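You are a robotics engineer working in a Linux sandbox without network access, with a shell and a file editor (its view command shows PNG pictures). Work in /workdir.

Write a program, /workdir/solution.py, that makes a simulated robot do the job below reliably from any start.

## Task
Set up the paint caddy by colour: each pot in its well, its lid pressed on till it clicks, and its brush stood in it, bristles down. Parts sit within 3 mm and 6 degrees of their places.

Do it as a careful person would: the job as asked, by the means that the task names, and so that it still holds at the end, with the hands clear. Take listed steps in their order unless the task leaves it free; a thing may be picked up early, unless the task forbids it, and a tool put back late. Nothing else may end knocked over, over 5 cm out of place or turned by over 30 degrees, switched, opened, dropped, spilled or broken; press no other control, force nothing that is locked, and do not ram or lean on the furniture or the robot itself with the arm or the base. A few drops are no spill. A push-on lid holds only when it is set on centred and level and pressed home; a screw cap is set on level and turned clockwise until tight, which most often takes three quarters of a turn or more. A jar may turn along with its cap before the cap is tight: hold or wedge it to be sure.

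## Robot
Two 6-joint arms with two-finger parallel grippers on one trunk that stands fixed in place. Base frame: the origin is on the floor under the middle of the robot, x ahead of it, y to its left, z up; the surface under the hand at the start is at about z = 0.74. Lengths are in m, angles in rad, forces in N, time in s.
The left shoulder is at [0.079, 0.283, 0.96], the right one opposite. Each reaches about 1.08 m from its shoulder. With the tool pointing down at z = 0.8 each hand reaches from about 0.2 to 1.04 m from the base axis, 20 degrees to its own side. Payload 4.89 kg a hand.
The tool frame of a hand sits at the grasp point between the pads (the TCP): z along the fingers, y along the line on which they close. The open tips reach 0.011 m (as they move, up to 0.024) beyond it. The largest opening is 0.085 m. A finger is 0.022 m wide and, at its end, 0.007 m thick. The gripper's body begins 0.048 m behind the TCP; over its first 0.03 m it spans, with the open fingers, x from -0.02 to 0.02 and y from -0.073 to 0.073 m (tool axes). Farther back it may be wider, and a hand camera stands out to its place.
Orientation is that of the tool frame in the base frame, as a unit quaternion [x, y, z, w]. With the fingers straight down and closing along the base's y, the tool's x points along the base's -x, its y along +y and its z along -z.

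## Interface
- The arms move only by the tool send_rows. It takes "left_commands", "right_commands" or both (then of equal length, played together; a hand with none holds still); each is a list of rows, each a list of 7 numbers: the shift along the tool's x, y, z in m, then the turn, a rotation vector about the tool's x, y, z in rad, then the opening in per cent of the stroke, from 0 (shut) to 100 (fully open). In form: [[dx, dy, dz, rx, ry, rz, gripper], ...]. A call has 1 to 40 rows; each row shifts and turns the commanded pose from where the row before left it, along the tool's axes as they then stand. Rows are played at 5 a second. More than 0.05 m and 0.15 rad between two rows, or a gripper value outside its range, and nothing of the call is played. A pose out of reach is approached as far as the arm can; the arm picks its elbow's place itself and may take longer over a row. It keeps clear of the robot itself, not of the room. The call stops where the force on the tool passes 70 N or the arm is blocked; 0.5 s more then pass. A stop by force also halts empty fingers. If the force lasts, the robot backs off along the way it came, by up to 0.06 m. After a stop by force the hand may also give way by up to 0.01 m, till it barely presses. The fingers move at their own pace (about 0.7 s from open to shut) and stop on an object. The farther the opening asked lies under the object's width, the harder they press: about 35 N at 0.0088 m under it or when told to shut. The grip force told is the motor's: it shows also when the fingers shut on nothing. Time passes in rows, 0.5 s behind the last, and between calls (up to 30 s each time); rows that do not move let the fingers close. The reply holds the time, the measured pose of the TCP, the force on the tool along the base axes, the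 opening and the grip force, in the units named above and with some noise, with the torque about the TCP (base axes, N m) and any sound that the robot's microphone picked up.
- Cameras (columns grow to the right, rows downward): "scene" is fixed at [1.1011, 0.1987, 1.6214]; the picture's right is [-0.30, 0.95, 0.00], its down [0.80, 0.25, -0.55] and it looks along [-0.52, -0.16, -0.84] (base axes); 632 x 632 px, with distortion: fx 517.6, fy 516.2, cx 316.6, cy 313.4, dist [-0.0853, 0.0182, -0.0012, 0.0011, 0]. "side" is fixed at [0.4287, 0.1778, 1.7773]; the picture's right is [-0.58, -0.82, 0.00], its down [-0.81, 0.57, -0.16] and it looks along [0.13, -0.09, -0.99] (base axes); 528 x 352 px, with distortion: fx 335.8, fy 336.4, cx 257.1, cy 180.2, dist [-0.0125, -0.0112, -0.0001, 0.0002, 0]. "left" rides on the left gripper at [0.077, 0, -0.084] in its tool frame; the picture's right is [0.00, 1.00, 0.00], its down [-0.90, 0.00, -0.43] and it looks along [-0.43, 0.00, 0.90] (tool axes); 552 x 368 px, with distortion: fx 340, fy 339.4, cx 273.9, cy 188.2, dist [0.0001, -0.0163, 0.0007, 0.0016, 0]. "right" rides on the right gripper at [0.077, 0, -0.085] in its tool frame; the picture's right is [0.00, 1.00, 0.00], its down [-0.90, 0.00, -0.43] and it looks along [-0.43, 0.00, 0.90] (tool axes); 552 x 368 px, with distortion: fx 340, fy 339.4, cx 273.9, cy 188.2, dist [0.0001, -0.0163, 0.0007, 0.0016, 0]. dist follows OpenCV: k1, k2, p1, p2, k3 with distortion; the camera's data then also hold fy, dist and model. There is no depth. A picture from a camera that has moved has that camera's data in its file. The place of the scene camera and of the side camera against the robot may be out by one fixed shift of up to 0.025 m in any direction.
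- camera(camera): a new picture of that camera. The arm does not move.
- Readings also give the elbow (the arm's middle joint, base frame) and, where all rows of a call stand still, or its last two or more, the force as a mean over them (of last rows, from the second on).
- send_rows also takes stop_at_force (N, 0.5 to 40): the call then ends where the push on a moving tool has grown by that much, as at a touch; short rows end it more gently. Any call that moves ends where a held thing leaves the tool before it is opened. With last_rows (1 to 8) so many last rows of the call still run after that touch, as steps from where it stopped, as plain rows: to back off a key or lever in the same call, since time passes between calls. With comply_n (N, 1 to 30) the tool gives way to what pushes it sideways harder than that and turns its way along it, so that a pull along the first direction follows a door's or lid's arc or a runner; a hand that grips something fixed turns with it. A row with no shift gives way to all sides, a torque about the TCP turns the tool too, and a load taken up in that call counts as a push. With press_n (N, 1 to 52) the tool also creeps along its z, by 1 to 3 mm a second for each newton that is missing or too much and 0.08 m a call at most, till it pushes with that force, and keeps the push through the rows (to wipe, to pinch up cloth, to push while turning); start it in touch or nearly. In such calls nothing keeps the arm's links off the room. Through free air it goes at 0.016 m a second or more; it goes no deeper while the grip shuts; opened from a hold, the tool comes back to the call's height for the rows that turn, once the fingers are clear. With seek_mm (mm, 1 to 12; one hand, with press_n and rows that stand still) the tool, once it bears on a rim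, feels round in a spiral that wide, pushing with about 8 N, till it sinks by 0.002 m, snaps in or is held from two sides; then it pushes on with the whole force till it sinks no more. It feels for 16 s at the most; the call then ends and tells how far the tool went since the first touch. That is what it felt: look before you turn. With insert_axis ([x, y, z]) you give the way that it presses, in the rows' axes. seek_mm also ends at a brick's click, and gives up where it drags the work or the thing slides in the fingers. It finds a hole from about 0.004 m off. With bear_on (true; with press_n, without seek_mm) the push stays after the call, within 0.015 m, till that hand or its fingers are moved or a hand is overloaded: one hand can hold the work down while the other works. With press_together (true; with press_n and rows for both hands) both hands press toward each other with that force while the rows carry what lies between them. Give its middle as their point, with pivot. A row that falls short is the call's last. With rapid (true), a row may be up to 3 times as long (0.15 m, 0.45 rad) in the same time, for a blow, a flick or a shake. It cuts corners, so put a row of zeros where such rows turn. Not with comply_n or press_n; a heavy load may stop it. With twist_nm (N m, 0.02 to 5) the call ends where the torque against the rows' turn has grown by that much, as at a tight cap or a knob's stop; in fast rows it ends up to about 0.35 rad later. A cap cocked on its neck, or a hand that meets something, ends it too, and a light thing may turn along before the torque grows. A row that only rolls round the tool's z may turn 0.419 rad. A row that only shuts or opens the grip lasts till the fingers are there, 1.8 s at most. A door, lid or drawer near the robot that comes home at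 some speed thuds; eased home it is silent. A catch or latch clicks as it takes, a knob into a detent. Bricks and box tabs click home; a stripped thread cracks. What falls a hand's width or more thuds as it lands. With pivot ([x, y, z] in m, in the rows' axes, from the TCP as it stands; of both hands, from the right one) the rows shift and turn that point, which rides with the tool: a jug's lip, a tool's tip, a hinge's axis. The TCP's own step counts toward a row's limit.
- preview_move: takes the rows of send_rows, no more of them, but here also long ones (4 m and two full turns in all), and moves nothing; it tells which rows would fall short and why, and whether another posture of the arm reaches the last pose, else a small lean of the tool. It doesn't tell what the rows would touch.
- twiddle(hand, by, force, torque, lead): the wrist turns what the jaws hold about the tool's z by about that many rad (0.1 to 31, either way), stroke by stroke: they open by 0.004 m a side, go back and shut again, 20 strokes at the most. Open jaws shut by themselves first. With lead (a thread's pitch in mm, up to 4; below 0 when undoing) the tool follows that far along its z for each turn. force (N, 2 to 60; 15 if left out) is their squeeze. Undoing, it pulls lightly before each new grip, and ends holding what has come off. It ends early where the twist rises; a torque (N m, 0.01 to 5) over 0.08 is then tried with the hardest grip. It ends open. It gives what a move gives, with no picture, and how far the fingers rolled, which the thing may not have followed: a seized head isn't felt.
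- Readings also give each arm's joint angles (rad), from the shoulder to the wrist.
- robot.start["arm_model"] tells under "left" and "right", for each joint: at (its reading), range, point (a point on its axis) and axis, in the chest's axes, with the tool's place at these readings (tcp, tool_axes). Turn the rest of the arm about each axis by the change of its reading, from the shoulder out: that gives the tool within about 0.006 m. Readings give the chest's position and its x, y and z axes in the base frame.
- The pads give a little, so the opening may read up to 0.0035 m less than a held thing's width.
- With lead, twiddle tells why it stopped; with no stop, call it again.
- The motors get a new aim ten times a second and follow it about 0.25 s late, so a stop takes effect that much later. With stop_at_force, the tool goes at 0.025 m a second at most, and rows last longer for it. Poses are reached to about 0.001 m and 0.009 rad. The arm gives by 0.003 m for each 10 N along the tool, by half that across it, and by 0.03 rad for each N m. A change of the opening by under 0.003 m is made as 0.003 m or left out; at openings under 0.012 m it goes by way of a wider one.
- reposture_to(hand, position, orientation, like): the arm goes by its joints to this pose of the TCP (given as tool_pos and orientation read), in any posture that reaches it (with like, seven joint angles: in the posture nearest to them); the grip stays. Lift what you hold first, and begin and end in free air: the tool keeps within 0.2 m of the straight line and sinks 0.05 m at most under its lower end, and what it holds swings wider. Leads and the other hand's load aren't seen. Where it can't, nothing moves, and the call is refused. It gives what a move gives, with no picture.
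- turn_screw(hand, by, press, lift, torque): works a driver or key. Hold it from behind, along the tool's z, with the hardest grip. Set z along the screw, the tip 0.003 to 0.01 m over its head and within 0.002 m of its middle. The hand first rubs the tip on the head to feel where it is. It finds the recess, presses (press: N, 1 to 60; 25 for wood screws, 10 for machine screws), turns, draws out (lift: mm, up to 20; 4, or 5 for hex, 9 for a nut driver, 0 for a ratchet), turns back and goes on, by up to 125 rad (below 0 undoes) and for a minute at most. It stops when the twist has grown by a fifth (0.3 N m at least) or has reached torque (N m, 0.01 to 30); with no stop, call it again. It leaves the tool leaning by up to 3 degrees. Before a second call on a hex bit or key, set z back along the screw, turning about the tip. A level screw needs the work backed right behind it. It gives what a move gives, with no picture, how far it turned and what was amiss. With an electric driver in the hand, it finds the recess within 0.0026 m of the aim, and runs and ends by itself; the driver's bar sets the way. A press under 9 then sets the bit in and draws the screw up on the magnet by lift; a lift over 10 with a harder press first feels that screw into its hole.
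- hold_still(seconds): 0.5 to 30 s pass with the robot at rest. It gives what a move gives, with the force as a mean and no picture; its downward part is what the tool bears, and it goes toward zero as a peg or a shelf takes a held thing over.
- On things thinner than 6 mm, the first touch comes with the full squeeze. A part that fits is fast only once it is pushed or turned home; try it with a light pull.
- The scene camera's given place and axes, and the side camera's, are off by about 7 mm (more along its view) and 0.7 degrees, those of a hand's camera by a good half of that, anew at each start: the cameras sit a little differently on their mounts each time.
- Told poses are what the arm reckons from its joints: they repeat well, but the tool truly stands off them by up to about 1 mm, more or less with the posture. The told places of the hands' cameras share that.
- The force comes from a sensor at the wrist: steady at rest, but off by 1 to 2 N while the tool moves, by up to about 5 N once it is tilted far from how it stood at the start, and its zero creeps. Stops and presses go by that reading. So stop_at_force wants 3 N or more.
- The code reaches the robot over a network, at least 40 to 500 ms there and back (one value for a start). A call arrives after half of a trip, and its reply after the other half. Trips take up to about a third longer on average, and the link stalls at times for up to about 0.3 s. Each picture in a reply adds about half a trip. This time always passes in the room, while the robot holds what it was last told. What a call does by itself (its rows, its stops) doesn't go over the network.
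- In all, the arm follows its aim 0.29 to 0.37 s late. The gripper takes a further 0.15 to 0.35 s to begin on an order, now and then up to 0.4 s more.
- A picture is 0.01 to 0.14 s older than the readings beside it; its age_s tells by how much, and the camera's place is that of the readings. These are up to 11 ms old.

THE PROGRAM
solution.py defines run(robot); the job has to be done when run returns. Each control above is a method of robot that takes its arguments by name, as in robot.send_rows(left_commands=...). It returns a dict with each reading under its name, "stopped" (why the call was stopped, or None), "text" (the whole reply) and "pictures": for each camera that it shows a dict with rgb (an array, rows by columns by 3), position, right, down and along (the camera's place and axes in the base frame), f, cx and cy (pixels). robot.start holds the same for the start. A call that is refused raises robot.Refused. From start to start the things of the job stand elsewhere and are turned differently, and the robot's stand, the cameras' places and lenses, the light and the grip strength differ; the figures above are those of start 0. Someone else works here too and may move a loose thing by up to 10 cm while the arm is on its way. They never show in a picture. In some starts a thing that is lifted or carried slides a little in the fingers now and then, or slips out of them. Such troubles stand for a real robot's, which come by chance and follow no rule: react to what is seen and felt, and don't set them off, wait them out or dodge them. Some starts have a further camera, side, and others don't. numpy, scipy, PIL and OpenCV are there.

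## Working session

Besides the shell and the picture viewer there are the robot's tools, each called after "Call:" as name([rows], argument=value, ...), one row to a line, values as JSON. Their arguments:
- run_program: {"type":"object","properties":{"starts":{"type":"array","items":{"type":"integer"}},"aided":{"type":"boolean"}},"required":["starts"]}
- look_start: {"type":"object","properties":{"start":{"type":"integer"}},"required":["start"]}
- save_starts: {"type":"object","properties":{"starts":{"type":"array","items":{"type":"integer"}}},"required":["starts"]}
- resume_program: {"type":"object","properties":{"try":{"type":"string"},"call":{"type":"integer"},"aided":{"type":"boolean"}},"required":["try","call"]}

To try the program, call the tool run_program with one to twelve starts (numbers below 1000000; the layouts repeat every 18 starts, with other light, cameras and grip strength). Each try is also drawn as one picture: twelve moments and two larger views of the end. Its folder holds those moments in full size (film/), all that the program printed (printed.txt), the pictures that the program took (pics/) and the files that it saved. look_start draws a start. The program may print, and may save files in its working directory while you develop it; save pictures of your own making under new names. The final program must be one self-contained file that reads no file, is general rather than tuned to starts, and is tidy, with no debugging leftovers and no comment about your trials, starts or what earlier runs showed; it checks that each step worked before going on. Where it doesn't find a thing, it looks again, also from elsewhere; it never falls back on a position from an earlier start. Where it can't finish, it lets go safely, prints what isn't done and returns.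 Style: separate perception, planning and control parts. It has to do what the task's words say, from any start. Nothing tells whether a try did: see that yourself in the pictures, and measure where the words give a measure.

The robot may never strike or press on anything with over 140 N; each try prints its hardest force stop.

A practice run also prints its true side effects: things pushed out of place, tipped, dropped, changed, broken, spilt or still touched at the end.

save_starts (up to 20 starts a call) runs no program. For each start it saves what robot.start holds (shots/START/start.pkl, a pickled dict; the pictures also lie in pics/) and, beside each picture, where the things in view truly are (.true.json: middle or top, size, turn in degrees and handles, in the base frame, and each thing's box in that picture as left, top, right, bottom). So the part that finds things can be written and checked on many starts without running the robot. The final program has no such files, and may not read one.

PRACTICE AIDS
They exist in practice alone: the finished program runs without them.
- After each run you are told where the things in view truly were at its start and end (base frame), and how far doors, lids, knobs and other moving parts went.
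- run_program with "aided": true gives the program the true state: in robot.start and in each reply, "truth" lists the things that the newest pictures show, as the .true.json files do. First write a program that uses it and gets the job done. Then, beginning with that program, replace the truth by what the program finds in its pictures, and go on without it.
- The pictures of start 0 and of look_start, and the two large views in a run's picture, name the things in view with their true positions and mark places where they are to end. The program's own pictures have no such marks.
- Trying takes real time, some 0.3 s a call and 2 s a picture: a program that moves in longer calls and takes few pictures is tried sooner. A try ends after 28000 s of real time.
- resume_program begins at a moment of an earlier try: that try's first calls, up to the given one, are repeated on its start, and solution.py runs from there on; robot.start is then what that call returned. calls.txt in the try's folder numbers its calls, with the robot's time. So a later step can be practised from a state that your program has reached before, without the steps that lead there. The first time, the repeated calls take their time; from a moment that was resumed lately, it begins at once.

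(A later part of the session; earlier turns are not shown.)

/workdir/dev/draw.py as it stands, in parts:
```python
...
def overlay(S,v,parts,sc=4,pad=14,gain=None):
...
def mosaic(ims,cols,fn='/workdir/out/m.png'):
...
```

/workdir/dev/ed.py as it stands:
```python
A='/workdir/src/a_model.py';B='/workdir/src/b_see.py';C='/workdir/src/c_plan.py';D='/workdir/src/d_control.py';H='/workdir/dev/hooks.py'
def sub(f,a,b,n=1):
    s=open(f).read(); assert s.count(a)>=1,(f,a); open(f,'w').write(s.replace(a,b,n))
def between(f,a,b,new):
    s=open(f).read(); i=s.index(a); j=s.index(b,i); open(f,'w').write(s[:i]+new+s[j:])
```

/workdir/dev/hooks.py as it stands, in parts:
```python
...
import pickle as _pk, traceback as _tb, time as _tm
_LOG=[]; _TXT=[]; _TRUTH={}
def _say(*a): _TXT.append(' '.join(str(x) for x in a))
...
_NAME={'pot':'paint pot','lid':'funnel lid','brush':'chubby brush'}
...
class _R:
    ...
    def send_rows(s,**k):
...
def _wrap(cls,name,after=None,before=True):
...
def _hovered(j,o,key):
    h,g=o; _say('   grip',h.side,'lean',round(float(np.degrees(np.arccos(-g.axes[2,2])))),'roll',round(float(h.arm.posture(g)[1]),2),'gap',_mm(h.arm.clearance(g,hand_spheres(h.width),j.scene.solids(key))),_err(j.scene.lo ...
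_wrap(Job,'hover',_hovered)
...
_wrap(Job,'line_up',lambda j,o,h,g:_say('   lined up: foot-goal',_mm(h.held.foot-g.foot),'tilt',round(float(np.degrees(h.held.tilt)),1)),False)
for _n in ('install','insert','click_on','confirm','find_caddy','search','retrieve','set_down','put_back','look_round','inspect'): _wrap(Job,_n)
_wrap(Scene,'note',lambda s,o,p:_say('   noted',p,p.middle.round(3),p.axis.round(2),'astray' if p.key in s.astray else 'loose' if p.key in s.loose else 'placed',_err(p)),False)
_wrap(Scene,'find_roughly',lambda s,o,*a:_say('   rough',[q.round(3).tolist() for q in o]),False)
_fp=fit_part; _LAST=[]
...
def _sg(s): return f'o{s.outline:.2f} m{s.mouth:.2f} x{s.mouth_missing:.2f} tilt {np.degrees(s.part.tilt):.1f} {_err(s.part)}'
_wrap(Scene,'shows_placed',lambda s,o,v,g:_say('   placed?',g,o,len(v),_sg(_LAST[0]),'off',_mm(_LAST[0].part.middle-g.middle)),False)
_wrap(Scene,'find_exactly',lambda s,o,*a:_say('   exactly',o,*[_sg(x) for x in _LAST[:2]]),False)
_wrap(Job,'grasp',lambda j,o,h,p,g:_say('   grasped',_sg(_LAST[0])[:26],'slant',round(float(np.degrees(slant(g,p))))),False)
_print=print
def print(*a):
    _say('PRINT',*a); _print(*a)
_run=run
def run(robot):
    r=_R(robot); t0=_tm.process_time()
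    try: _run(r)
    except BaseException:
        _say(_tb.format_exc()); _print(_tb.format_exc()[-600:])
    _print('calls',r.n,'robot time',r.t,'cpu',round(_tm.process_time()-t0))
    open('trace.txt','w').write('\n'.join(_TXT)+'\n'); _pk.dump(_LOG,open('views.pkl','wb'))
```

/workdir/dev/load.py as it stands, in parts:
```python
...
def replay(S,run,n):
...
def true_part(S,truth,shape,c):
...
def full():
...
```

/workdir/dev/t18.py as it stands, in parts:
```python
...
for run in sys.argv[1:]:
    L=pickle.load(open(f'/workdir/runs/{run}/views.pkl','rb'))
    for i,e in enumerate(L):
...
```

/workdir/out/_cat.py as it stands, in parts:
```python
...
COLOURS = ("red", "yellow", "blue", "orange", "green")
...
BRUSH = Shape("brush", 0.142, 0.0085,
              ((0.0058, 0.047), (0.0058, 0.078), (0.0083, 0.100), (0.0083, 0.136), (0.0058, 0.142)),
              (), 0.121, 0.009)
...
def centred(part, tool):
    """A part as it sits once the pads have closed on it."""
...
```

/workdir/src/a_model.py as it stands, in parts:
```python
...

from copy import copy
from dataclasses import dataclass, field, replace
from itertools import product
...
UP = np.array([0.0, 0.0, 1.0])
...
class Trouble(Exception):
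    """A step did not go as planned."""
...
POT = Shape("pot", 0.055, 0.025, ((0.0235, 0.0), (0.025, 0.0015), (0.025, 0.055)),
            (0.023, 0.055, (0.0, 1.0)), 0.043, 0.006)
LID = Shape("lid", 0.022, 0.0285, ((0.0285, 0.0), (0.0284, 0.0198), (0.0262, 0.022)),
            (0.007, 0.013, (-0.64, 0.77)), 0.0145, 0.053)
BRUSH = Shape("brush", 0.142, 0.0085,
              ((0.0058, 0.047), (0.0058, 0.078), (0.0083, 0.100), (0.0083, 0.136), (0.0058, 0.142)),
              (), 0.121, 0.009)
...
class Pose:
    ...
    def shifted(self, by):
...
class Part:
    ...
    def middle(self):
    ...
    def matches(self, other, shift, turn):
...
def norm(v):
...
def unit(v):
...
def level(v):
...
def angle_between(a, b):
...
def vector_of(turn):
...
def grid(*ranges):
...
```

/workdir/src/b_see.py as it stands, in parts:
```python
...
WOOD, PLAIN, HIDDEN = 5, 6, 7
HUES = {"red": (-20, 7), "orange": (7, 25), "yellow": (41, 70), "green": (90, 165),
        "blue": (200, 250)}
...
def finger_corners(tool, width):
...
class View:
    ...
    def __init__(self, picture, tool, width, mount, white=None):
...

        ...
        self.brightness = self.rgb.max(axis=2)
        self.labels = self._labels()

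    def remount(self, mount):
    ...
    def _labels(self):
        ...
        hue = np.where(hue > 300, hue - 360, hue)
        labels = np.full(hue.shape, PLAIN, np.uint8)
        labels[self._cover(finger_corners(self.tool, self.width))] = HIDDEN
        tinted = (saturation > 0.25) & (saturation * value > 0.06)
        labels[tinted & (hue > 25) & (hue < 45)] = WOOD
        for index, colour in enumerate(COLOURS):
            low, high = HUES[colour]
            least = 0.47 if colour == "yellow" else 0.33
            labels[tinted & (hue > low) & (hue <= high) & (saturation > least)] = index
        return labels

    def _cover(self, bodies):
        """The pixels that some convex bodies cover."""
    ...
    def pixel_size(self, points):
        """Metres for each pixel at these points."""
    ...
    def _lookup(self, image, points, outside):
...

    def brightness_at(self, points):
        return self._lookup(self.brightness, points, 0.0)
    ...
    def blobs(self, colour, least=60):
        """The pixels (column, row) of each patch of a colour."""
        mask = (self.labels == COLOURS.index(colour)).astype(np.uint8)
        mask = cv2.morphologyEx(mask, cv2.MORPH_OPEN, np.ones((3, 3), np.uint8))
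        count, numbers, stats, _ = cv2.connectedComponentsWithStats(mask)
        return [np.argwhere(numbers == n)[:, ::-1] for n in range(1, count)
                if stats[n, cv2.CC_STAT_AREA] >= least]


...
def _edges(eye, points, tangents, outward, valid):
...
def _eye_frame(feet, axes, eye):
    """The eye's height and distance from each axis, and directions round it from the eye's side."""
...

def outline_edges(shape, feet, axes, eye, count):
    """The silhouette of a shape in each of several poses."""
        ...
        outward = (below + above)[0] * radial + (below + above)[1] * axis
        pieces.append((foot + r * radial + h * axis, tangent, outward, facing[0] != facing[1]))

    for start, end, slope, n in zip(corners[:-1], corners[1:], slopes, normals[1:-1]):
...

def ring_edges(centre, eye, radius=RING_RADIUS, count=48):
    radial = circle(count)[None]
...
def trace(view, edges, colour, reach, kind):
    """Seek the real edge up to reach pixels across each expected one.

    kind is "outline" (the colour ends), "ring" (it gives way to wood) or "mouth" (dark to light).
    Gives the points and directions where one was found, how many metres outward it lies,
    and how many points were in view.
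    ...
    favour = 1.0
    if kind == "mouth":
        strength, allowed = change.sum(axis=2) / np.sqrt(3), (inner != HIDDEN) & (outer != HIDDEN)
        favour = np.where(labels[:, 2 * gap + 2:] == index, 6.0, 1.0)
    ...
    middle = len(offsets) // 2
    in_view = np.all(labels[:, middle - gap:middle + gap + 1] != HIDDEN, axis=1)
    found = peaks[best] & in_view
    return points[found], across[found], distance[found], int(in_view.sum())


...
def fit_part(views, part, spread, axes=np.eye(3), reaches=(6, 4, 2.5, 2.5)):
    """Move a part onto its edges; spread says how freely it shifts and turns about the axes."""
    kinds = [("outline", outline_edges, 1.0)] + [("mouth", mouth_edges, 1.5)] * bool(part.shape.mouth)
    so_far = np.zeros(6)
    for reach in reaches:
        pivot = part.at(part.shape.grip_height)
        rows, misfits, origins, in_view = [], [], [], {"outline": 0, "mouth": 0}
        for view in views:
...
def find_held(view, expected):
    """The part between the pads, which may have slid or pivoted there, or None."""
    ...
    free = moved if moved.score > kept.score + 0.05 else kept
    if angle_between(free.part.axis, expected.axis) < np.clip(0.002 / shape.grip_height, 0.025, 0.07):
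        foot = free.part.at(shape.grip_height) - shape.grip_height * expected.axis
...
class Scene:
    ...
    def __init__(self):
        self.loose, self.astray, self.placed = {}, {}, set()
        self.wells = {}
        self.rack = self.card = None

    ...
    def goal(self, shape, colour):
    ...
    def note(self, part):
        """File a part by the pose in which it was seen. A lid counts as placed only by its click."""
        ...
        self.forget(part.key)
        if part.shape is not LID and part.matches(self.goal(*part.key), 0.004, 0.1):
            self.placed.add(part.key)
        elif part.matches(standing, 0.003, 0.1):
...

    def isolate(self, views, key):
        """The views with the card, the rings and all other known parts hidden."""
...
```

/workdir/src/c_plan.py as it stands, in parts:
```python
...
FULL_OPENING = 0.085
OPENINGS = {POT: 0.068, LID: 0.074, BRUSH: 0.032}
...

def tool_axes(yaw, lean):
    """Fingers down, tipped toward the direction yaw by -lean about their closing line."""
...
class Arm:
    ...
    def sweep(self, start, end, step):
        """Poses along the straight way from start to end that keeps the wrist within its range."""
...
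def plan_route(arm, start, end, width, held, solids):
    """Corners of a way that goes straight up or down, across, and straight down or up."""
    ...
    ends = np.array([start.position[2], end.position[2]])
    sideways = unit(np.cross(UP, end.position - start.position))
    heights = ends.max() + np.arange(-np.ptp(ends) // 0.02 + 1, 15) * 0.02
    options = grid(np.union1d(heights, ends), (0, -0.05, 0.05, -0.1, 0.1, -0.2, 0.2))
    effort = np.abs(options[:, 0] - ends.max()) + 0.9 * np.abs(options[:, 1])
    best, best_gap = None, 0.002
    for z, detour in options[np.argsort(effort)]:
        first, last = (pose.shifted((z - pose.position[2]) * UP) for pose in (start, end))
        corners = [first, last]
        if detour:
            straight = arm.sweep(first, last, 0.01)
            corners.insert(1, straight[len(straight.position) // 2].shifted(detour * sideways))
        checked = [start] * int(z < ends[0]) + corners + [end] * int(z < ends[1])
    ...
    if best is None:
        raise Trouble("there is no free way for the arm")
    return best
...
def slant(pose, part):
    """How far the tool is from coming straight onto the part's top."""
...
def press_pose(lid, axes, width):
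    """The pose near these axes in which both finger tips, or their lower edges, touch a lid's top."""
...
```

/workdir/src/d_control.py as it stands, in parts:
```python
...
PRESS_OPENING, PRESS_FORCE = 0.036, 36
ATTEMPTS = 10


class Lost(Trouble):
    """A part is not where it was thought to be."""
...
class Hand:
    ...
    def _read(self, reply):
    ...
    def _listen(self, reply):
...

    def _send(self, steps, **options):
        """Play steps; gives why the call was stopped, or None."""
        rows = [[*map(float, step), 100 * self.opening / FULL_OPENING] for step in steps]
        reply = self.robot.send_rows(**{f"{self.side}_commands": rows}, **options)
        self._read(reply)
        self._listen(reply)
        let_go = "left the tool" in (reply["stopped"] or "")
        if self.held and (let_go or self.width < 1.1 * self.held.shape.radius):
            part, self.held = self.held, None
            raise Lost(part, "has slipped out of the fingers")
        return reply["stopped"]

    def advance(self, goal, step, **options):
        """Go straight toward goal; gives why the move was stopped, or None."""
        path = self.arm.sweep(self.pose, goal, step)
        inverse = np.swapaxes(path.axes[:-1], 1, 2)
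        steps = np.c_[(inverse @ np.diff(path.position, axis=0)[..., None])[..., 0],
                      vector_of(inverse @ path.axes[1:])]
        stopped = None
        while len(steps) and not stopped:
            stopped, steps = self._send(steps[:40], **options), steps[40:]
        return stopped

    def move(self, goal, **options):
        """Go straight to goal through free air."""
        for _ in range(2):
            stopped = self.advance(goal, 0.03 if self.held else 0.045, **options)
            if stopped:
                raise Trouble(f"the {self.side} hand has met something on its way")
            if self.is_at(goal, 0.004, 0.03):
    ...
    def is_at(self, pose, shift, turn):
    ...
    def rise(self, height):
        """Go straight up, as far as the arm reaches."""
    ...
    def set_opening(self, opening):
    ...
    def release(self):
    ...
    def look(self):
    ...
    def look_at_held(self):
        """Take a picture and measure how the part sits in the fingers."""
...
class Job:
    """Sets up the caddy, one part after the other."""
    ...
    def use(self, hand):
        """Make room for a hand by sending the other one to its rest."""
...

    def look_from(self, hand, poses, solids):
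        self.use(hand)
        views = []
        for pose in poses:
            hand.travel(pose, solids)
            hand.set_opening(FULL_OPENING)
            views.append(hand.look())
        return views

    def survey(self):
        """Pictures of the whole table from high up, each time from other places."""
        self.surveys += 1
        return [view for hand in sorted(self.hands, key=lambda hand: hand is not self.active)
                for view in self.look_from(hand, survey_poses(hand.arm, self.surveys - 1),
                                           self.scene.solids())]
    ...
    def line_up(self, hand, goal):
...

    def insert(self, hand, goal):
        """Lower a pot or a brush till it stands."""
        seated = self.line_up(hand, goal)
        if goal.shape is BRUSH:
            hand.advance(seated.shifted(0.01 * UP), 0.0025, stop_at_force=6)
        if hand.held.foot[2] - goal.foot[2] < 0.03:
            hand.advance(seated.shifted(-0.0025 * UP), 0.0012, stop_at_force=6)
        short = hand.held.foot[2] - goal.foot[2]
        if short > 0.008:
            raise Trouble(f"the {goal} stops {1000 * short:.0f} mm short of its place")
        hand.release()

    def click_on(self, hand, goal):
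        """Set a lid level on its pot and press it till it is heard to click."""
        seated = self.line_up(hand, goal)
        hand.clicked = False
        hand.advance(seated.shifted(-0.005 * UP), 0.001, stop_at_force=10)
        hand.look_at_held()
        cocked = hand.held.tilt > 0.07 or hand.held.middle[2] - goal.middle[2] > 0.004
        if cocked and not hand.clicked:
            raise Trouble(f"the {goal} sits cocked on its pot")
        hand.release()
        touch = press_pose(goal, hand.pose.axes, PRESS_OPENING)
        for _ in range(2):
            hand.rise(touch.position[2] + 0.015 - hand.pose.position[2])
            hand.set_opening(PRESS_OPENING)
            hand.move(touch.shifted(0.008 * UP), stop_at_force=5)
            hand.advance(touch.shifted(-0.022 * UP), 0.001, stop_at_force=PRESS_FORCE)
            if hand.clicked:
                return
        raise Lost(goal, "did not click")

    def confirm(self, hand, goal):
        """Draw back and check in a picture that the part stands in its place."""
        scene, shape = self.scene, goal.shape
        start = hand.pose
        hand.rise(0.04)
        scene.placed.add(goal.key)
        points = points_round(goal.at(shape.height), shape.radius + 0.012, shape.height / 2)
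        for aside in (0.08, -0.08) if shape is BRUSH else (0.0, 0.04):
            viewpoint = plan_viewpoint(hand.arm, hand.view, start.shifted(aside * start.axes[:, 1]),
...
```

View /workdir/out/m.png

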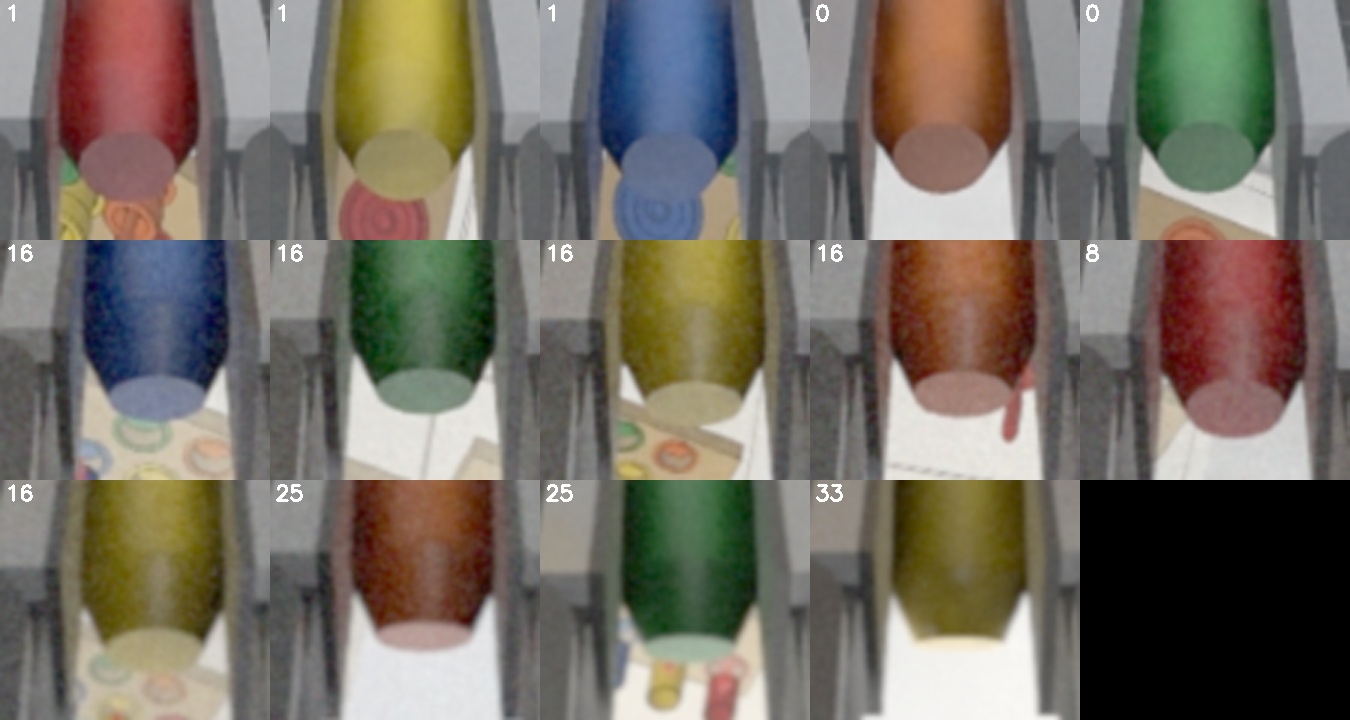

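```bash
cd /workdir/dev; python - <<'E'
from ed import *
sub(B,'''        pieces.append((foot + r * radial + h * axis, tangent, outward, facing[0] != facing[1]))
''','''        unclear = _top_glares(shape, height, distance) & (h == shape.height)
        pieces.append((foot + r * radial + h * axis, tangent, outward,
                       (facing[0] != facing[1]) & ~unclear))
''')
sub(B,'''def outline_edges(''','''def _top_glares(shape, height, distance):
    """Whether the eye sees a flat top at so low an angle that it looks pale."""
    return (height > shape.height) & (height - shape.height < 0.65 * distance) & (not shape.mouth)


def outline_edges(''')
sub(B,'''def ring_edges(''','''def glare_edges(shape, feet, axes, eye, count):
    """The near rim of a shape's top, in those of several poses in which the top glares."""
    height, distance, directions = _eye_frame(feet, axes, eye)
    radial, tangent = directions(np.linspace(-0.9, 0.9, count // 4)[None])
    r, h = shape.profile[-1]
    return _edges(eye, feet[:, None] + r * radial + h * axes[:, None], tangent,
                  axes[:, None] - radial, _top_glares(shape, height, distance).repeat(count // 4, 1))


def ring_edges(''')
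sub(B,'''    kinds = [("outline", outline_edges, 1.0)] + [("mouth", mouth_edges, 1.5)] * bool(part.shape.mouth)
''','''    kinds = [("outline", outline_edges, 1.0),
             ("mouth", mouth_edges, 1.5) if part.shape.mouth else ("glare", glare_edges, 1.0)]
''')
sub(B,'''[], [], [], {"outline": 0, "mouth": 0}''','''[], [], [], dict.fromkeys(("outline", "mouth", "glare"), 0)''')
sub(B,'''    if kind == "mouth":
        strength''','''    if kind in ("mouth", "glare"):
        strength''')
sub(B,'''    kind is "outline" (the colour ends), "ring" (it gives way to wood) or "mouth" (dark to light).
''','''    At an "outline" the colour ends, at a "ring" it gives way to wood, and at a "mouth" or a
    "glare" it goes from dark to light.
''')
E
python t18.py 014_start0 015_start2 015_start10 015_start14 | grep -v "lean  [01]"
```

```text
014_start0 385 red    lean  2 old [ 0.8 -1.5 -0.8] new [ 0.9 -1.9  1.3] 0.4
015_start2 412 blue   lean 17 old [ 2.6  1.1 -0.1] new [-0.3  1.2  2.2] 0.2
015_start2 439 green  lean 17 old [2.1 1.1 0. ] new [-0.8  1.   1.7] 0.4
015_start2 466 yellow lean 17 old [ 0.  -0.2  0.3] new [ 1.4  1.9 -0.8] 2.0
015_start2 495 orange lean 17 old [ 2.4  0.7 -0.3] new [-5.3 -0.8  4.2] 0.3
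015_start2 537 red    lean  8 old [ 0.9 -0.1 -0.1] new [0.8 1.3 0.3] 0.3
015_start10 1290 yellow lean 17 old [ 0.3  0.7 -1.4] new [0.1 2.  0.3] 0.3
015_start10 1314 orange lean 25 old [ 2.1  1.5 -0.5] new [0.2 1.9 0.3] 0.4
015_start14 1940 green  lean 26 old [ 1.8  0.7 -2.9] new [-0.9  0.8 -0.3] 0.3
015_start14 1950 green  lean 26 old [ 2.8  2.3 -4.9] new [-0.4  1.  -0.6] 0.0
015_start14 1976 yellow lean 34 old [ 1.2 -0.4 -1.5] new [ 0.5  0.9 -1.1] 1.6
```

```bash
cd /workdir/dev; cat > t17.py <<'E'
from load import *; from draw import *
S=full()
ims=[]
for run,ns in (('015_start2',(412,439,495)),):
  for n in ns:
    v,held,tr=replay(S,run,n)
    p=true_part(S,tr,S.BRUSH,held.colour)
    st=S.centred(S.replace(p,foot=p.foot+[.0005,.0015,0]),v.tool)
    h=S.find_held(v,st); h2=S.find_held(v,held)
    print(n,(h.middle-p.middle)*1e3,(h2.middle-p.middle)*1e3)
    e=S.glare_edges(S.BRUSH,h.foot[None],h.axis[None],v.eye,48)
    print(np.round(S.trace(v,e,held.colour,6,'glare')[2]*1e3,1))
    e=S.glare_edges(S.BRUSH,st.foot[None],st.axis[None],v.eye,48)
    print(np.round(S.trace(v,e,held.colour,6,'glare')[2]*1e3,1))
    ims.append(overlay(S,v,[(h,(255,0,255)),(st,(0,255,255))],4,30))
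mosaic(ims,3)
E
python t17.py
```

```text
412 [-0.28355033  1.20751335  2.16539576] [-0.30385785  1.19873165  2.19286977]
[-0.1 -0.1 -0.1 -0.   0.   0.1  0.2  0.3  0.4  0.6]
[0.8 0.9 1.1 1.2 1.4 1.6 0.1 1.4]
439 [-0.8273062   0.96406593  1.67910757] [-0.6221987   1.05912494  1.42763579]
[-0.1 -0.1 -0.  -0.1 -0.   0.   0.   0.1  0.3  0.4]
[0.  0.2 0.5 0.6 0.7 0.8 1.  1.1 1.3 1.5 0. ]
495 [-5.31911958 -0.84308381  4.15646708] [-5.09523094 -0.73702861  4.04418648]
[ 0.5  0.2  0.   0.  -0.1 -0.1 -0.1 -0.  -0.1  0.   0.1  0.3]
[0.1 0.3 0.4 0.5 0.7 0.7 0.8 0.9 1.1 1.3 1.5]
```

View /workdir/out/m.png

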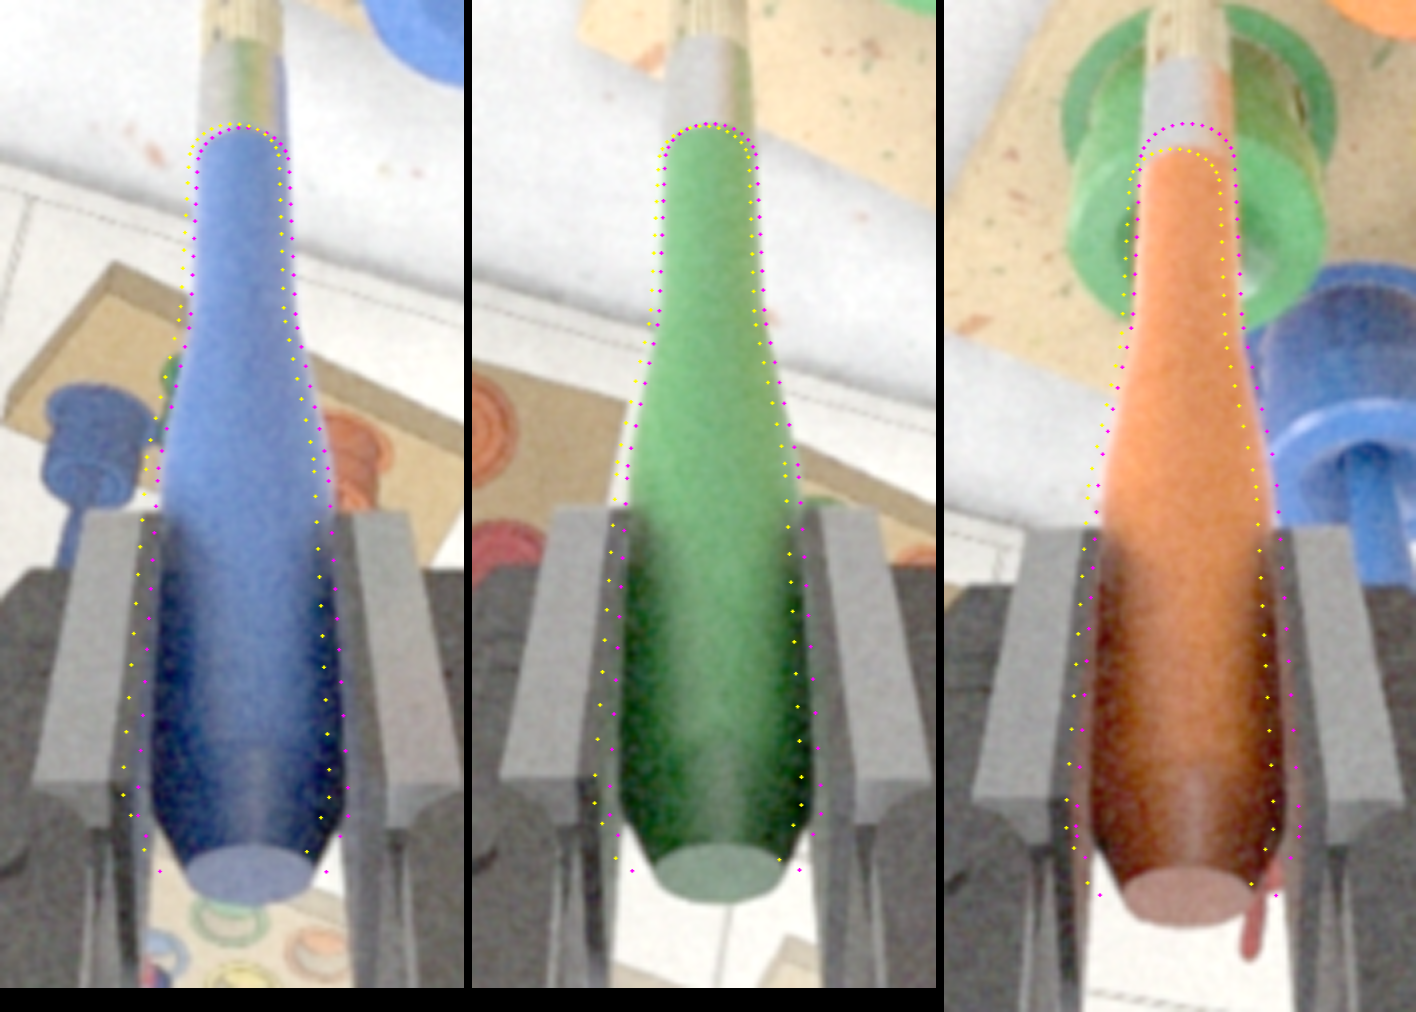

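```bash
cd /workdir/dev; python - <<'E'
from ed import *
sub(B,'''        self.labels = self._labels()
''','''        self.fingers = self._cover(finger_corners(tool, width))
        self.labels = self._labels()
''')
sub(B,'''        labels = np.full(hue.shape, PLAIN, np.uint8)
        labels[self._cover(finger_corners(self.tool, self.width))] = HIDDEN
''','''        labels = np.where(self.fingers, HIDDEN, PLAIN).astype(np.uint8)
''')
sub(B,'''        for index, colour in enumerate(COLOURS):
            low, high = HUES[colour]
            least = 0.47 if colour == "yellow" else 0.33
            labels[tinted & (hue > low) & (hue <= high) & (saturation > least)] = index
''','''        for index, colour in enumerate(COLOURS):
            low, high = HUES[colour]
            least = 0.47 if colour == "yellow" else 0.33
            labels[tinted & (hue > low) & (hue <= high) & (saturation > least)] = index
''')
sub(B,'''    def brightness_at(self''','''    def fingers_at(self, points):
        return self._lookup(self.fingers, points, False)

    def brightness_at(self''')
sub(B,'''    in_view = np.all(labels[:, middle - gap:middle + gap + 1] != HIDDEN, axis=1)
''','''    in_view = np.all(labels[:, middle - gap:middle + gap + 1] != HIDDEN, axis=1)
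    if kind == "outline":
        in_view &= ~view.fingers_at(lines[:, middle + gap])
''')
E
python t18.py 014_start0 015_start2 015_start10 015_start14 | grep -v "lean  [01]"
cat > t20.py <<'E'
from load import *; from draw import *
import pickle
S=full()
data=[]
for run in ('014_start0','015_start2','015_start10','015_start14'):
    L=pickle.load(open(f'/workdir/runs/{run}/views.pkl','rb'))
    seen=set()
    for i,e in enumerate(L):
        if e['held'] and e['held'][0]=='brush' and e['held'][1] not in seen:
            seen.add(e['held'][1])
            for ee in (L[i-1],e):
                v,held,tr=replay(S,run,ee['n']); p=true_part(S,tr,S.BRUSH,e['held'][1])
                p=S.fit_part([v],p,(.003,.003,.0002,.01,.01,1e-6),reaches=(8,6,4,2.5)).part
                data.append((v,p))
print(len(data))
def cost(q):
    sh=S.replace(S.BRUSH,profile=((q[0],q[1]),(q[2],q[3]),(q[4],q[5]),(q[6],q[7]),(q[8],.142)))
    tot=[]
    for v,p in data:
        p=S.fit_part([v],S.replace(p,shape=sh),(.003,.003,.0002,.01,.01,1e-6),reaches=(4,2.5)).part
        for fn,k in ((S.outline_edges,'outline'),(S.glare_edges,'glare')):
            e=fn(sh,p.foot[None],p.axis[None],v.eye,48); pts,ac,d,n=S.trace(v,e,p.colour,4,k)
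            tot+=list(np.minimum((d/v.pixel_size(pts))**2,2))
    return np.mean(tot)
q=np.array([.0058,.047,.0058,.078,.0083,.100,.0083,.136,.0058]); st=np.array([.0002,.0006,.0002,.003,.0002,.003,.0002,.0012,.0003])
c=cost(q); print(c)
for it in range(4):
    for i in range(9):
        for s in (1,-1):
            while True:
                t=q.copy(); t[i]+=s*st[i]; ct=cost(t)
                if ct<c: q,c=t,ct
                else: break
    print(c,(q*1e3).round(2)); st*=.6
E
time python t20.py
```

```text
014_start0 385 red    lean  2 old [ 0.8 -1.5 -0.8] new [ 1.3 -1.8  1.8] 1.8
015_start2 412 blue   lean 17 old [ 2.6  1.1 -0.1] new [-0.3  1.2  2.2] 0.2
015_start2 439 green  lean 17 old [2.1 1.1 0. ] new [-0.8  1.   1.7] 0.4
015_start2 466 yellow lean 17 old [ 0.  -0.2  0.3] new [-0.7  1.   1.7] 0.4
015_start2 495 orange lean 17 old [ 2.4  0.7 -0.3] new [-5.2 -0.8  4.1] 0.3
015_start2 537 red    lean  8 old [ 0.9 -0.1 -0.1] new [0.8 1.3 0.3] 0.3
015_start10 1290 yellow lean 17 old [ 0.3  0.7 -1.4] new [0.1 2.  0.3] 0.4
015_start10 1314 orange lean 25 old [ 2.1  1.5 -0.5] new [0.2 1.9 0.3] 0.4
015_start14 1940 green  lean 26 old [ 1.8  0.7 -2.9] new [-0.9  0.8 -0.3] 0.3
015_start14 1950 green  lean 26 old [ 2.8  2.3 -4.9] new [-0.4  1.  -0.6] 0.0
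015_start14 1976 yellow lean 34 old [ 1.2 -0.4 -1.5] new [-0.4  0.5 -0.6] 0.3
28
0.2564811307400075
0.19166392641047433 [  5.8  47.    5.8  78.    8.3 100.    8.3 134.8   4.9]
0.18218821187014092 [  5.68  47.     5.68  76.2    8.3  100.     8.3  134.8    4.9 ]
0.17897823641958827 [  5.75  47.     5.61  76.2    8.3  100.     8.3  134.8    4.9 ]
0.17429060959888587 [  5.8   47.     5.65  76.2    8.3  100.     8.34 134.8    4.9 ]
real	0m12.606s
user	0m12.595s
sys	0m0.193s
```

```bash
cd /workdir/dev; python - <<'E'
from ed import *
sub(A,'''((0.0058, 0.047), (0.0058, 0.078), (0.0083, 0.100), (0.0083, 0.136), (0.0058, 0.142)),''','''((0.0058, 0.047), (0.0057, 0.076), (0.0083, 0.1), (0.0083, 0.135), (0.0049, 0.142)),''')
E
python t18.py 014_start0 015_start2 015_start10 015_start14 | grep -v "orange lean  [01]"
cat > t17.py <<'E'
from load import *; from draw import *
S=full()
v,held,tr=replay(S,'015_start2',495)
p=true_part(S,tr,S.BRUSH,held.colour)
st=S.centred(S.replace(p,foot=p.foot+[.0005,.0015,0]),v.tool)
_f=S.fit_part
def f(*a,**k):
    s=_f(*a,**k); print('  from',((a[1].middle-p.middle)*1e3).round(1),round(np.degrees(a[1].tilt),1),'to',((s.part.middle-p.middle)*1e3).round(1),round(np.degrees(s.part.tilt),1),round(s.score,2)); return s
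S.fit_part=f
h=S.find_held(v,st)
E
python t17.py
```

```text
014_start0 385 red    lean  2 old [ 0.8 -1.5 -0.8] new [ 1.1 -1.9  2.4] 1.9
014_start0 442 yellow lean  1 old [ 0.1 -2.3 -0.7] new [ 0.2 -2.1  1.1] 0.4
014_start0 488 blue   lean  1 old [ 0.2 -0.9 -1. ] new [ 0.6 -2.   1.3] 0.3
014_start0 675 green  lean  1 old [ 0.3  0.1 -0.7] new [ 0.1 -1.4  0.5] 0.2
015_start2 412 blue   lean 17 old [ 2.6  1.1 -0.1] new [0.1 1.4 1.5] 0.3
015_start2 439 green  lean 17 old [2.1 1.1 0. ] new [-0.3  1.1  0.9] 0.3
015_start2 466 yellow lean 17 old [ 0.  -0.2  0.3] new [-0.2  1.2  1. ] 0.4
015_start2 495 orange lean 17 old [ 2.4  0.7 -0.3] new [-0.6  1.4  0.8] 0.4
015_start2 537 red    lean  8 old [ 0.9 -0.1 -0.1] new [0.4 1.1 1.3] 0.3
015_start10 1290 yellow lean 17 old [ 0.3  0.7 -1.4] new [ 0.5  2.2 -0.4] 0.4
015_start10 1314 orange lean 25 old [ 2.1  1.5 -0.5] new [ 0.5  2.1 -0.1] 0.3
015_start14 1940 green  lean 26 old [ 1.8  0.7 -2.9] new [ 0.8  1.5 -1.8] 1.6
015_start14 1950 green  lean 26 old [ 2.8  2.3 -4.9] new [-0.   1.1 -1. ] 0.0
015_start14 1976 yellow lean 34 old [ 1.2 -0.4 -1.5] new [-0.2  0.6 -0.8] 0.3
  from [ 1.1  0.2 -0. ] 0.2 to [-1.5  0.9  2.1] 1.0 0.88
  from [ 1.1  0.2 -0. ] 0.2 to [-1.5  0.9  2.1] 1.0 0.88
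  from [-2.2  0.4  2.1] 0.2 to [-0.6  1.4  0.8] 0.4 0.88
```

```bash
cd /workdir/dev; python - <<'E'
from ed import *
# perception
sub(B,'''        """The pixels (column, row) of each patch of a colour."""
        mask = (self.labels == COLOURS.index(colour)).astype(np.uint8)
        mask = cv2.morphologyEx(mask, cv2.MORPH_OPEN, np.ones((3, 3), np.uint8))
        count, numbers, stats, _ = cv2.connectedComponentsWithStats(mask)
        return [np.argwhere(numbers == n)[:, ::-1] for n in range(1, count)
                if stats[n, cv2.CC_STAT_AREA] >= least]
''','''        """The pixels (column, row) of each patch of a colour, with its holes filled."""
        mask = (self.labels == COLOURS.index(colour)).astype(np.uint8)
        mask = cv2.morphologyEx(mask, cv2.MORPH_OPEN, np.ones((3, 3), np.uint8))
        borders, _ = cv2.findContours(mask, cv2.RETR_EXTERNAL, cv2.CHAIN_APPROX_SIMPLE)
        patches = [np.argwhere(cv2.drawContours(0 * mask, [border], 0, 1, cv2.FILLED))[:, ::-1]
                   for border in borders]
        return [pixels for pixels in patches if len(pixels) >= least]
''')
sub(B,'''    if angle_between(free.part.axis, expected.axis) < np.clip(0.002 / shape.grip_height, 0.025, 0.07):''',
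'''    if angle_between(free.part.axis, expected.axis) < {POT: 0.045, LID: 0.07, BRUSH: 0.04}[shape]:''')
sub(B,'''        self.wells = {}
''','''        self.wells, self.clicked = {}, set()
''')
sub(B,'''        if part.shape is not LID and part.matches(self.goal(*part.key), 0.004, 0.1):
''','''        fast = part.shape is not LID or part.colour in self.clicked
        if fast and part.matches(self.goal(*part.key), 0.004, 0.1):
''')
sub(B,'''    def isolate(self''','''    def note_click(self, lid):
        self.clicked.add(lid.colour)
        self.note(lid)

    def isolate(self''')
# planning
sub(C,'''    sideways = unit(np.cross(UP, end.position - start.position))
    heights = ends.max() + np.arange(-np.ptp(ends) // 0.02 + 1, 15) * 0.02
    options = grid(np.union1d(heights, ends), (0, -0.05, 0.05, -0.1, 0.1, -0.2, 0.2))
    effort = np.abs(options[:, 0] - ends.max()) + 0.9 * np.abs(options[:, 1])
    best, best_gap = None, 0.002
    for z, detour in options[np.argsort(effort)]:
''','''    sideways = unit(np.cross(UP, end.position - start.position))
    inward = unit(level(arm.base - (start.position + end.position) / 2))
    detours = [*np.outer((0, -0.05, 0.05, -0.1, 0.1, -0.2, 0.2), sideways), 0.15 * inward]
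    heights = np.union1d(ends.max() + np.arange(-np.ptp(ends) // 0.02 + 1, 15) * 0.02, ends)
    options = sorted(product(heights, detours), key=lambda o: abs(o[0] - ends.max()) + 0.9 * norm(o[1]))
    best, best_gap = None, 0.002
    for z, detour in options:
''')
sub(C,'''        if detour:
''','''        if detour.any():
''')
sub(C,'''.shifted(detour * sideways))''','''.shifted(detour))''')
# control
between(D,'''    def _send(self''','''    def move(self''','''    def _send(self, steps, **options):
        """Play steps; gives why the call was stopped, or an empty text."""
        rows = [[*map(float, step), 100 * self.opening / FULL_OPENING] for step in steps]
        reply = self.robot.send_rows(**{f"{self.side}_commands": rows}, **options)
        self._read(reply)
        self._listen(reply)
        stopped = reply["stopped"] or ""
        if self.held and (CAME_FREE in stopped or self.width < 1.1 * self.held.shape.radius):
            part, self.held = self.held, None
            raise Lost(part, "has slipped out of the fingers")
        return stopped

    def advance(self, goal, step, **options):
        """Go straight toward goal; gives whether something stopped the move."""
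        for _ in range(8):
            path = self.arm.sweep(self.pose, goal, step)
            inverse = np.swapaxes(path.axes[:-1], 1, 2)
            steps = np.c_[(inverse @ np.diff(path.position, axis=0)[..., None])[..., 0],
                          vector_of(inverse @ path.axes[1:])]
            stopped = self._send(steps[:MOST_ROWS], **options)
            if CAME_FREE not in stopped and (stopped or len(steps) <= MOST_ROWS):
                break
        return bool(stopped)

''')
sub(D,'''            stopped = self.advance(goal, 0.03 if self.held else 0.045, **options)
            if stopped:
''','''            if self.advance(goal, 0.03 if self.held else 0.045, **options):
''')
sub(D,'''ATTEMPTS = 10
''','''NUDGES = 0.0018 * np.array([(0, 0), (0, 0), (1, 0), (-1, 0), (0, 1), (0, -1)])
ATTEMPTS = 9
MOST_ROWS = 40
CAME_FREE = "left the tool"
''')
between(D,'''    def look_from(self''','''    def survey(self''','''    def look_from(self, hand, poses, solids):
        """Pictures from those of the poses to which there is a way."""
        self.use(hand)
        views = []
        for pose in poses:
            with suppress(NoWay):
                hand.travel(pose, solids)
                hand.set_opening(FULL_OPENING)
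                views.append(hand.look())
        if len(views) < 3:
            raise NoWay("there is no way to look from enough sides")
        return views

''')
sub(C,'''raise Trouble("there is no free way for the arm")''','''raise NoWay("there is no free way for the arm")''')
sub(C,'''def tool_axes(''','''class NoWay(Trouble):
    """The arm can't get there without touching something."""


def tool_axes(''')
sub(A,'''from copy import copy
''','''from contextlib import suppress
from copy import copy
''')
between(D,'''    def insert(self''','''    def confirm(self''','''    def insert(self, hand, goal):
        """Lower a pot or a brush till it stands; where it catches, try a little to each side."""
        for nudge in NUDGES @ unit(level(hand.pose.axes.T[:2])):
            seated = self.line_up(hand, replace(goal, foot=goal.foot + nudge))
            if goal.shape is POT or not hand.advance(seated.shifted(0.01 * UP), 0.0025, stop_at_force=6):
                hand.advance(seated.shifted(-0.006 * UP), 0.0012, stop_at_force=6)
            short = hand.held.foot[2] - goal.foot[2]
            if short < -0.0045:
                raise Trouble(f"the {goal} meets no floor in its place")
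            if short < 0.008:
                hand.release()
                return
            hand.rise(0.02)
        raise Trouble(f"the {goal} does not go into its place")

    def set_lid(self, hand, goal):
        """Set a lid on its pot, and let go of it if it sits level."""
        seated = self.line_up(hand, goal)
        hand.advance(seated.shifted(-0.005 * UP), 0.001, stop_at_force=10)
        if not hand.clicked:
            hand.look_at_held()
            if hand.held.tilt > 0.07 or hand.held.middle[2] - goal.middle[2] > 0.004:
                raise Trouble(f"the {goal} sits cocked on its pot")
        hand.release()

    def press_lid(self, hand, goal):
        """Press a lid home with both finger tips."""
        touch = press_pose(goal, hand.pose.axes, PRESS_OPENING)
        for _ in range(2):
            hand.rise(touch.position[2] + 0.015 - hand.pose.position[2])
            hand.set_opening(PRESS_OPENING)
            hand.move(touch.shifted(0.008 * UP), stop_at_force=5)
            hand.advance(touch.shifted(-0.022 * UP), 0.001, stop_at_force=PRESS_FORCE)
            if hand.clicked:
                return
        raise Lost(goal, "did not click")

    def click_on(self, hand, goal):
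        hand.clicked = False
        try:
            self.set_lid(hand, goal)
            self.press_lid(hand, goal)
        finally:
            if hand.clicked:
                self.scene.note_click(goal)

''')
sub(D,'''        start = hand.pose
        hand.rise(0.04)
        scene.placed.add(goal.key)
''','''        start = hand.pose
        scene.placed.add(goal.key)
        hand.rise(0.04)
''')
# hooks
sub(H,'''np.arccos(-g.axes[2,2])''','''np.arccos(min(1,-g.axes[2,2]))''')
sub(H,'''_print=print
def print(*a):
    _say('PRINT',*a); _print(*a)
''','''_print=print
_N={'setbacks':0}
class _Cut(BaseException): pass
def print(*a):
    _say('PRINT',*a); _print(*a)
    if 'Setback' in a[0] and 'slipped' not in a[0]:
        _N['setbacks']+=1
        if _N['setbacks']>_CUT: raise _Cut()
_rng=np.random.default_rng(_SEED); _DROPPED=set()
_aim=Job.aim
def _aim_drop(j,h):
    key=h.held.key
    if key not in _DROPPED and _rng.random()<_DROP.get(key[0].name,0):
        _DROPPED.add(key); tr=h.travel
        def travel(goal,solids):
            del h.travel
            cs=[h.pose]+plan_route(h.arm,h.pose,goal,h.width,h.held,solids)
            ls=np.cumsum([0]+[norm(a.position-b.position) for a,b in zip(cs,cs[1:])]); at=_rng.uniform(0.05,1)*ls[-1]
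            for i in range(1,len(cs)):
                if ls[i]<at:
                    if not h.is_at(cs[i],.002,.015): h.move(cs[i])
                    continue
                p=h.arm.sweep(h.pose,cs[i],0.03); n=len(p.position)-1
                k=int((at-ls[i-1])/(ls[i]-ls[i-1])*n)
                inv=np.swapaxes(p.axes[:-1],1,2); st=np.c_[(inv@np.diff(p.position,axis=0)[...,None])[...,0],vector_of(inv@p.axes[1:])][:min(k+4,40)]
                op=OPENINGS[key[0]]
                rows=[[*map(float,s),0 if m<k else 100*op/FULL_OPENING] for m,s in enumerate(st)]
                h._read(h.robot.send_rows(**{h.side+'_commands':rows})); part,h.held=h.held,None; h.opening=op
                _say('   DROPPED',part,'near',part.foot.round(3))
                raise Lost(part,'has slipped (practice drop)')
        h.travel=travel
    _DROPPED.add(key)
    return _aim(j,h)
Job.aim=_aim_drop
''')
sub(H,'''_LOG=[];''','''_CUT=10; _SEED=1; _DROP={}
_LOG=[];''')
sub(H,'''    r=_R(robot); t0''','''    global _rng
    _rng=np.random.default_rng([_SEED,int(1e4*abs(robot.start['left_tool_pos'][0]))])
    r=_R(robot); t0''')
sub(H,'''for _n in ('install',''','''def _tr(k):
    t=_TRUTH.get(f'{k[1]} {_NAME[k[0].name]}'); return t and (t['centre'],'tilt',t['tilt'],'yaw',t.get('yaw'))
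_wrap(Job,'look_round',lambda j,o,*a:_say('   looked',a[0].round(3).tolist(),len(o)),False)
def _plan(j,o,part,plan):
    if plan is plan_retrieval:
        h,g,put,rest=o; _say('   retrieval',h.side,'lean',round(float(np.degrees(angle_between(g.axes[:,2],-UP)))),'slant',round(float(np.degrees(slant(g,part)))),'then',rest and (rest.middle.round(3).tolist(),round(float(np.degrees(rest.tilt)))))
_wrap(Job,'choose_hand',_plan,False)
for _n in ('install',''')
sub(H,''''put_back','look_round','inspect')''',''''put_back','inspect')''')
sub(H,'''_wrap(Scene,'find_roughly',lambda s,o,*a:_say('   rough',[q.round(3).tolist() for q in o]),False)''','''_wrap(Scene,'find_roughly',lambda s,o,v,k:_say('   rough',[q.round(3).tolist() for q in o],'truth',_tr(k)),False)''')
sub(H,'''_say('   exactly',o,*[_sg(x) for x in _LAST[:2]])''','''_say('   exactly',o,*[_sg(x)[:28] for x in _LAST[:2]],'truth',_tr(a[1]))''')
E
cd ..; cat > build.sh <<'E'
#!/bin/bash
# usage: build.sh [dev [cut seed dropdict]]
cd /workdir
cat src/a_model.py src/b_see.py src/c_plan.py src/d_control.py > solution.py
if [ "$1" = dev ]; then sed "s/^_CUT=10; _SEED=1; _DROP={}/_CUT=${2:-10}; _SEED=${3:-1}; _DROP=dict(${4})/" dev/hooks.py >> solution.py; fi
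python -c "import ast;ast.parse(open('solution.py').read())" && wc -l solution.py
E
./build.sh dev 8 1 "pot=.5,lid=.5,brush=.5"; grep -n "^_CUT" solution.py; cd dev; ls t*.py; head -30 t9.py; cat t14.py
```

```text
1961 solution.py
1856:_CUT=8; _SEED=1; _DROP=dict(pot=.5,lid=.5,brush=.5)
t1.py
t10.py
t11.py
t12.py
t13.py
t14.py
t15.py
t16.py
t17.py
t18.py
t19.py
t2.py
t20.py
t3.py
t4.py
t5.py
t6.py
t7.py
t8.py
t9.py
# offline planning test on true layouts
from load import *
S=load_src('a_model','b_see','c_plan','d_control')
for s in range(18):
    th=truth(s); sc=S.Scene(); sc.wells=true_wells(th)
    for sh,c in S.ALL_KEYS:
        t=th[f'{c} {NAME[sh.name]}']; sc.loose[sh,c]=S.Part(sh,c,np.array(t['centre'])-[0,0,sh.height/2])
    sc.rack=S.block_round(np.array([sc.loose[S.BRUSH,c].foot for c in S.COLOURS]),S.RACK_HALF_SIZE,S.RACK_HEIGHT)
    arms=[S.Arm('left'),S.Arm('right')]; out=[]; t0=time.time()
    for a in arms: S.plan_calibration(a,sc.caddy.centre+[0,0,.013],sc.solids())
    for sh,cols in S.STEPS:
        for c in sorted(cols,key=lambda c:-sc.wells[c][0]):
            k=sh,c; p=sc.loose[k]; g=sc.goal(*k); so=sc.solids(k)
            cost,pose,a=min([(*S.plan_grip(a,p,g,so),a) for a in arms],key=lambda o:o[0])
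            txt=f"{'LR'[a.sign<0]}{np.degrees(np.arccos(-pose.axes[2,2])):.0f}/{cost:.1f}"
            try:
                d=S.plan_delivery(a,pose,p,g,so); up=pose.shifted((.06 if sh is S.BRUSH else .03)*S.UP)
                r=S.plan_route(a,up,d.shifted((S.ENTRY_DEPTH[sh]+.03)*S.UP),2*sh.radius,p.carried(pose,up),so)
                txt+=f"@{r[0].position[2]:.2f}"+'v'*(len(r)>3)
            except S.Trouble as e: txt+='!!'+str(e)[:12]
            out.append(txt); del sc.loose[k]; sc.placed.add(k)
    print(s,' '.join(out),round(time.time()-t0))
from load import *; from draw import *
S=full(); R='012_start0'
vs=[replay(S,R,n) for n in (237,239,241,243,245,250,252,254,257,259)]
tr={}
for v,_,t in vs: tr.update(t)
views=[v for v,_,_ in vs]
sc=S.Scene(); sc.wells=true_wells(tr)
for sh in S.STACK:
    for c in S.COLOURS:
        if (sh,c)!=(S.POT,'green'): sc.note(true_part(S,tr,sh,c))
sc.rack=S.block_round(np.array([sc.loose[S.BRUSH,c].foot for c in S.COLOURS]),S.RACK_HALF_SIZE,S.RACK_HEIGHT)
n=np.array([-0.86,0.1,0.5]); n=S.unit(n); a=S.unit(np.cross(S.UP,n)); sc.card=S.Solid(np.array([1.012,0.152,0.831]),np.column_stack([a,np.cross(n,a),n]),(0.22,0.23,0.1))
print(len(sc.loose),len(sc.placed),len(sc.astray),tr['green paint pot'])
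t=time.time(); r=sc.find_roughly(views,(S.POT,'green')); print(r,time.time()-t)
t=time.time(); p=sc.find_exactly(views[:5],(S.POT,'green'),r[0]); print(p.middle,p.axis,time.time()-t)
mosaic([overlay(S,v,[(p,(255,0,255))]) for v in views[:3]],3)
for side in ('left','right'):
    t=time.time(); c,g,put,rest=S.plan_retrieval(S.Arm(side),p,sc.goal(*p.key),sc.solids()); print(side,c,time.time()-t)
    if g: print(g.position,g.axes[:,2],S.slant(g,p),put and (put.position,put.axes[:,2]),rest)
for sh in S.STACK:
  for c in S.COLOURS:
    k=(sh,c)
    if k==(S.POT,'green'): continue
    sc.astray[p.key]=p
    old=[q for q in sc.parts() if q.key==k][0]; sc.forget(k); r=sc.find_roughly(views,k); sc.note(old)
    print(old, [np.round((q-old.middle)*1e3).tolist() for q in r])
```

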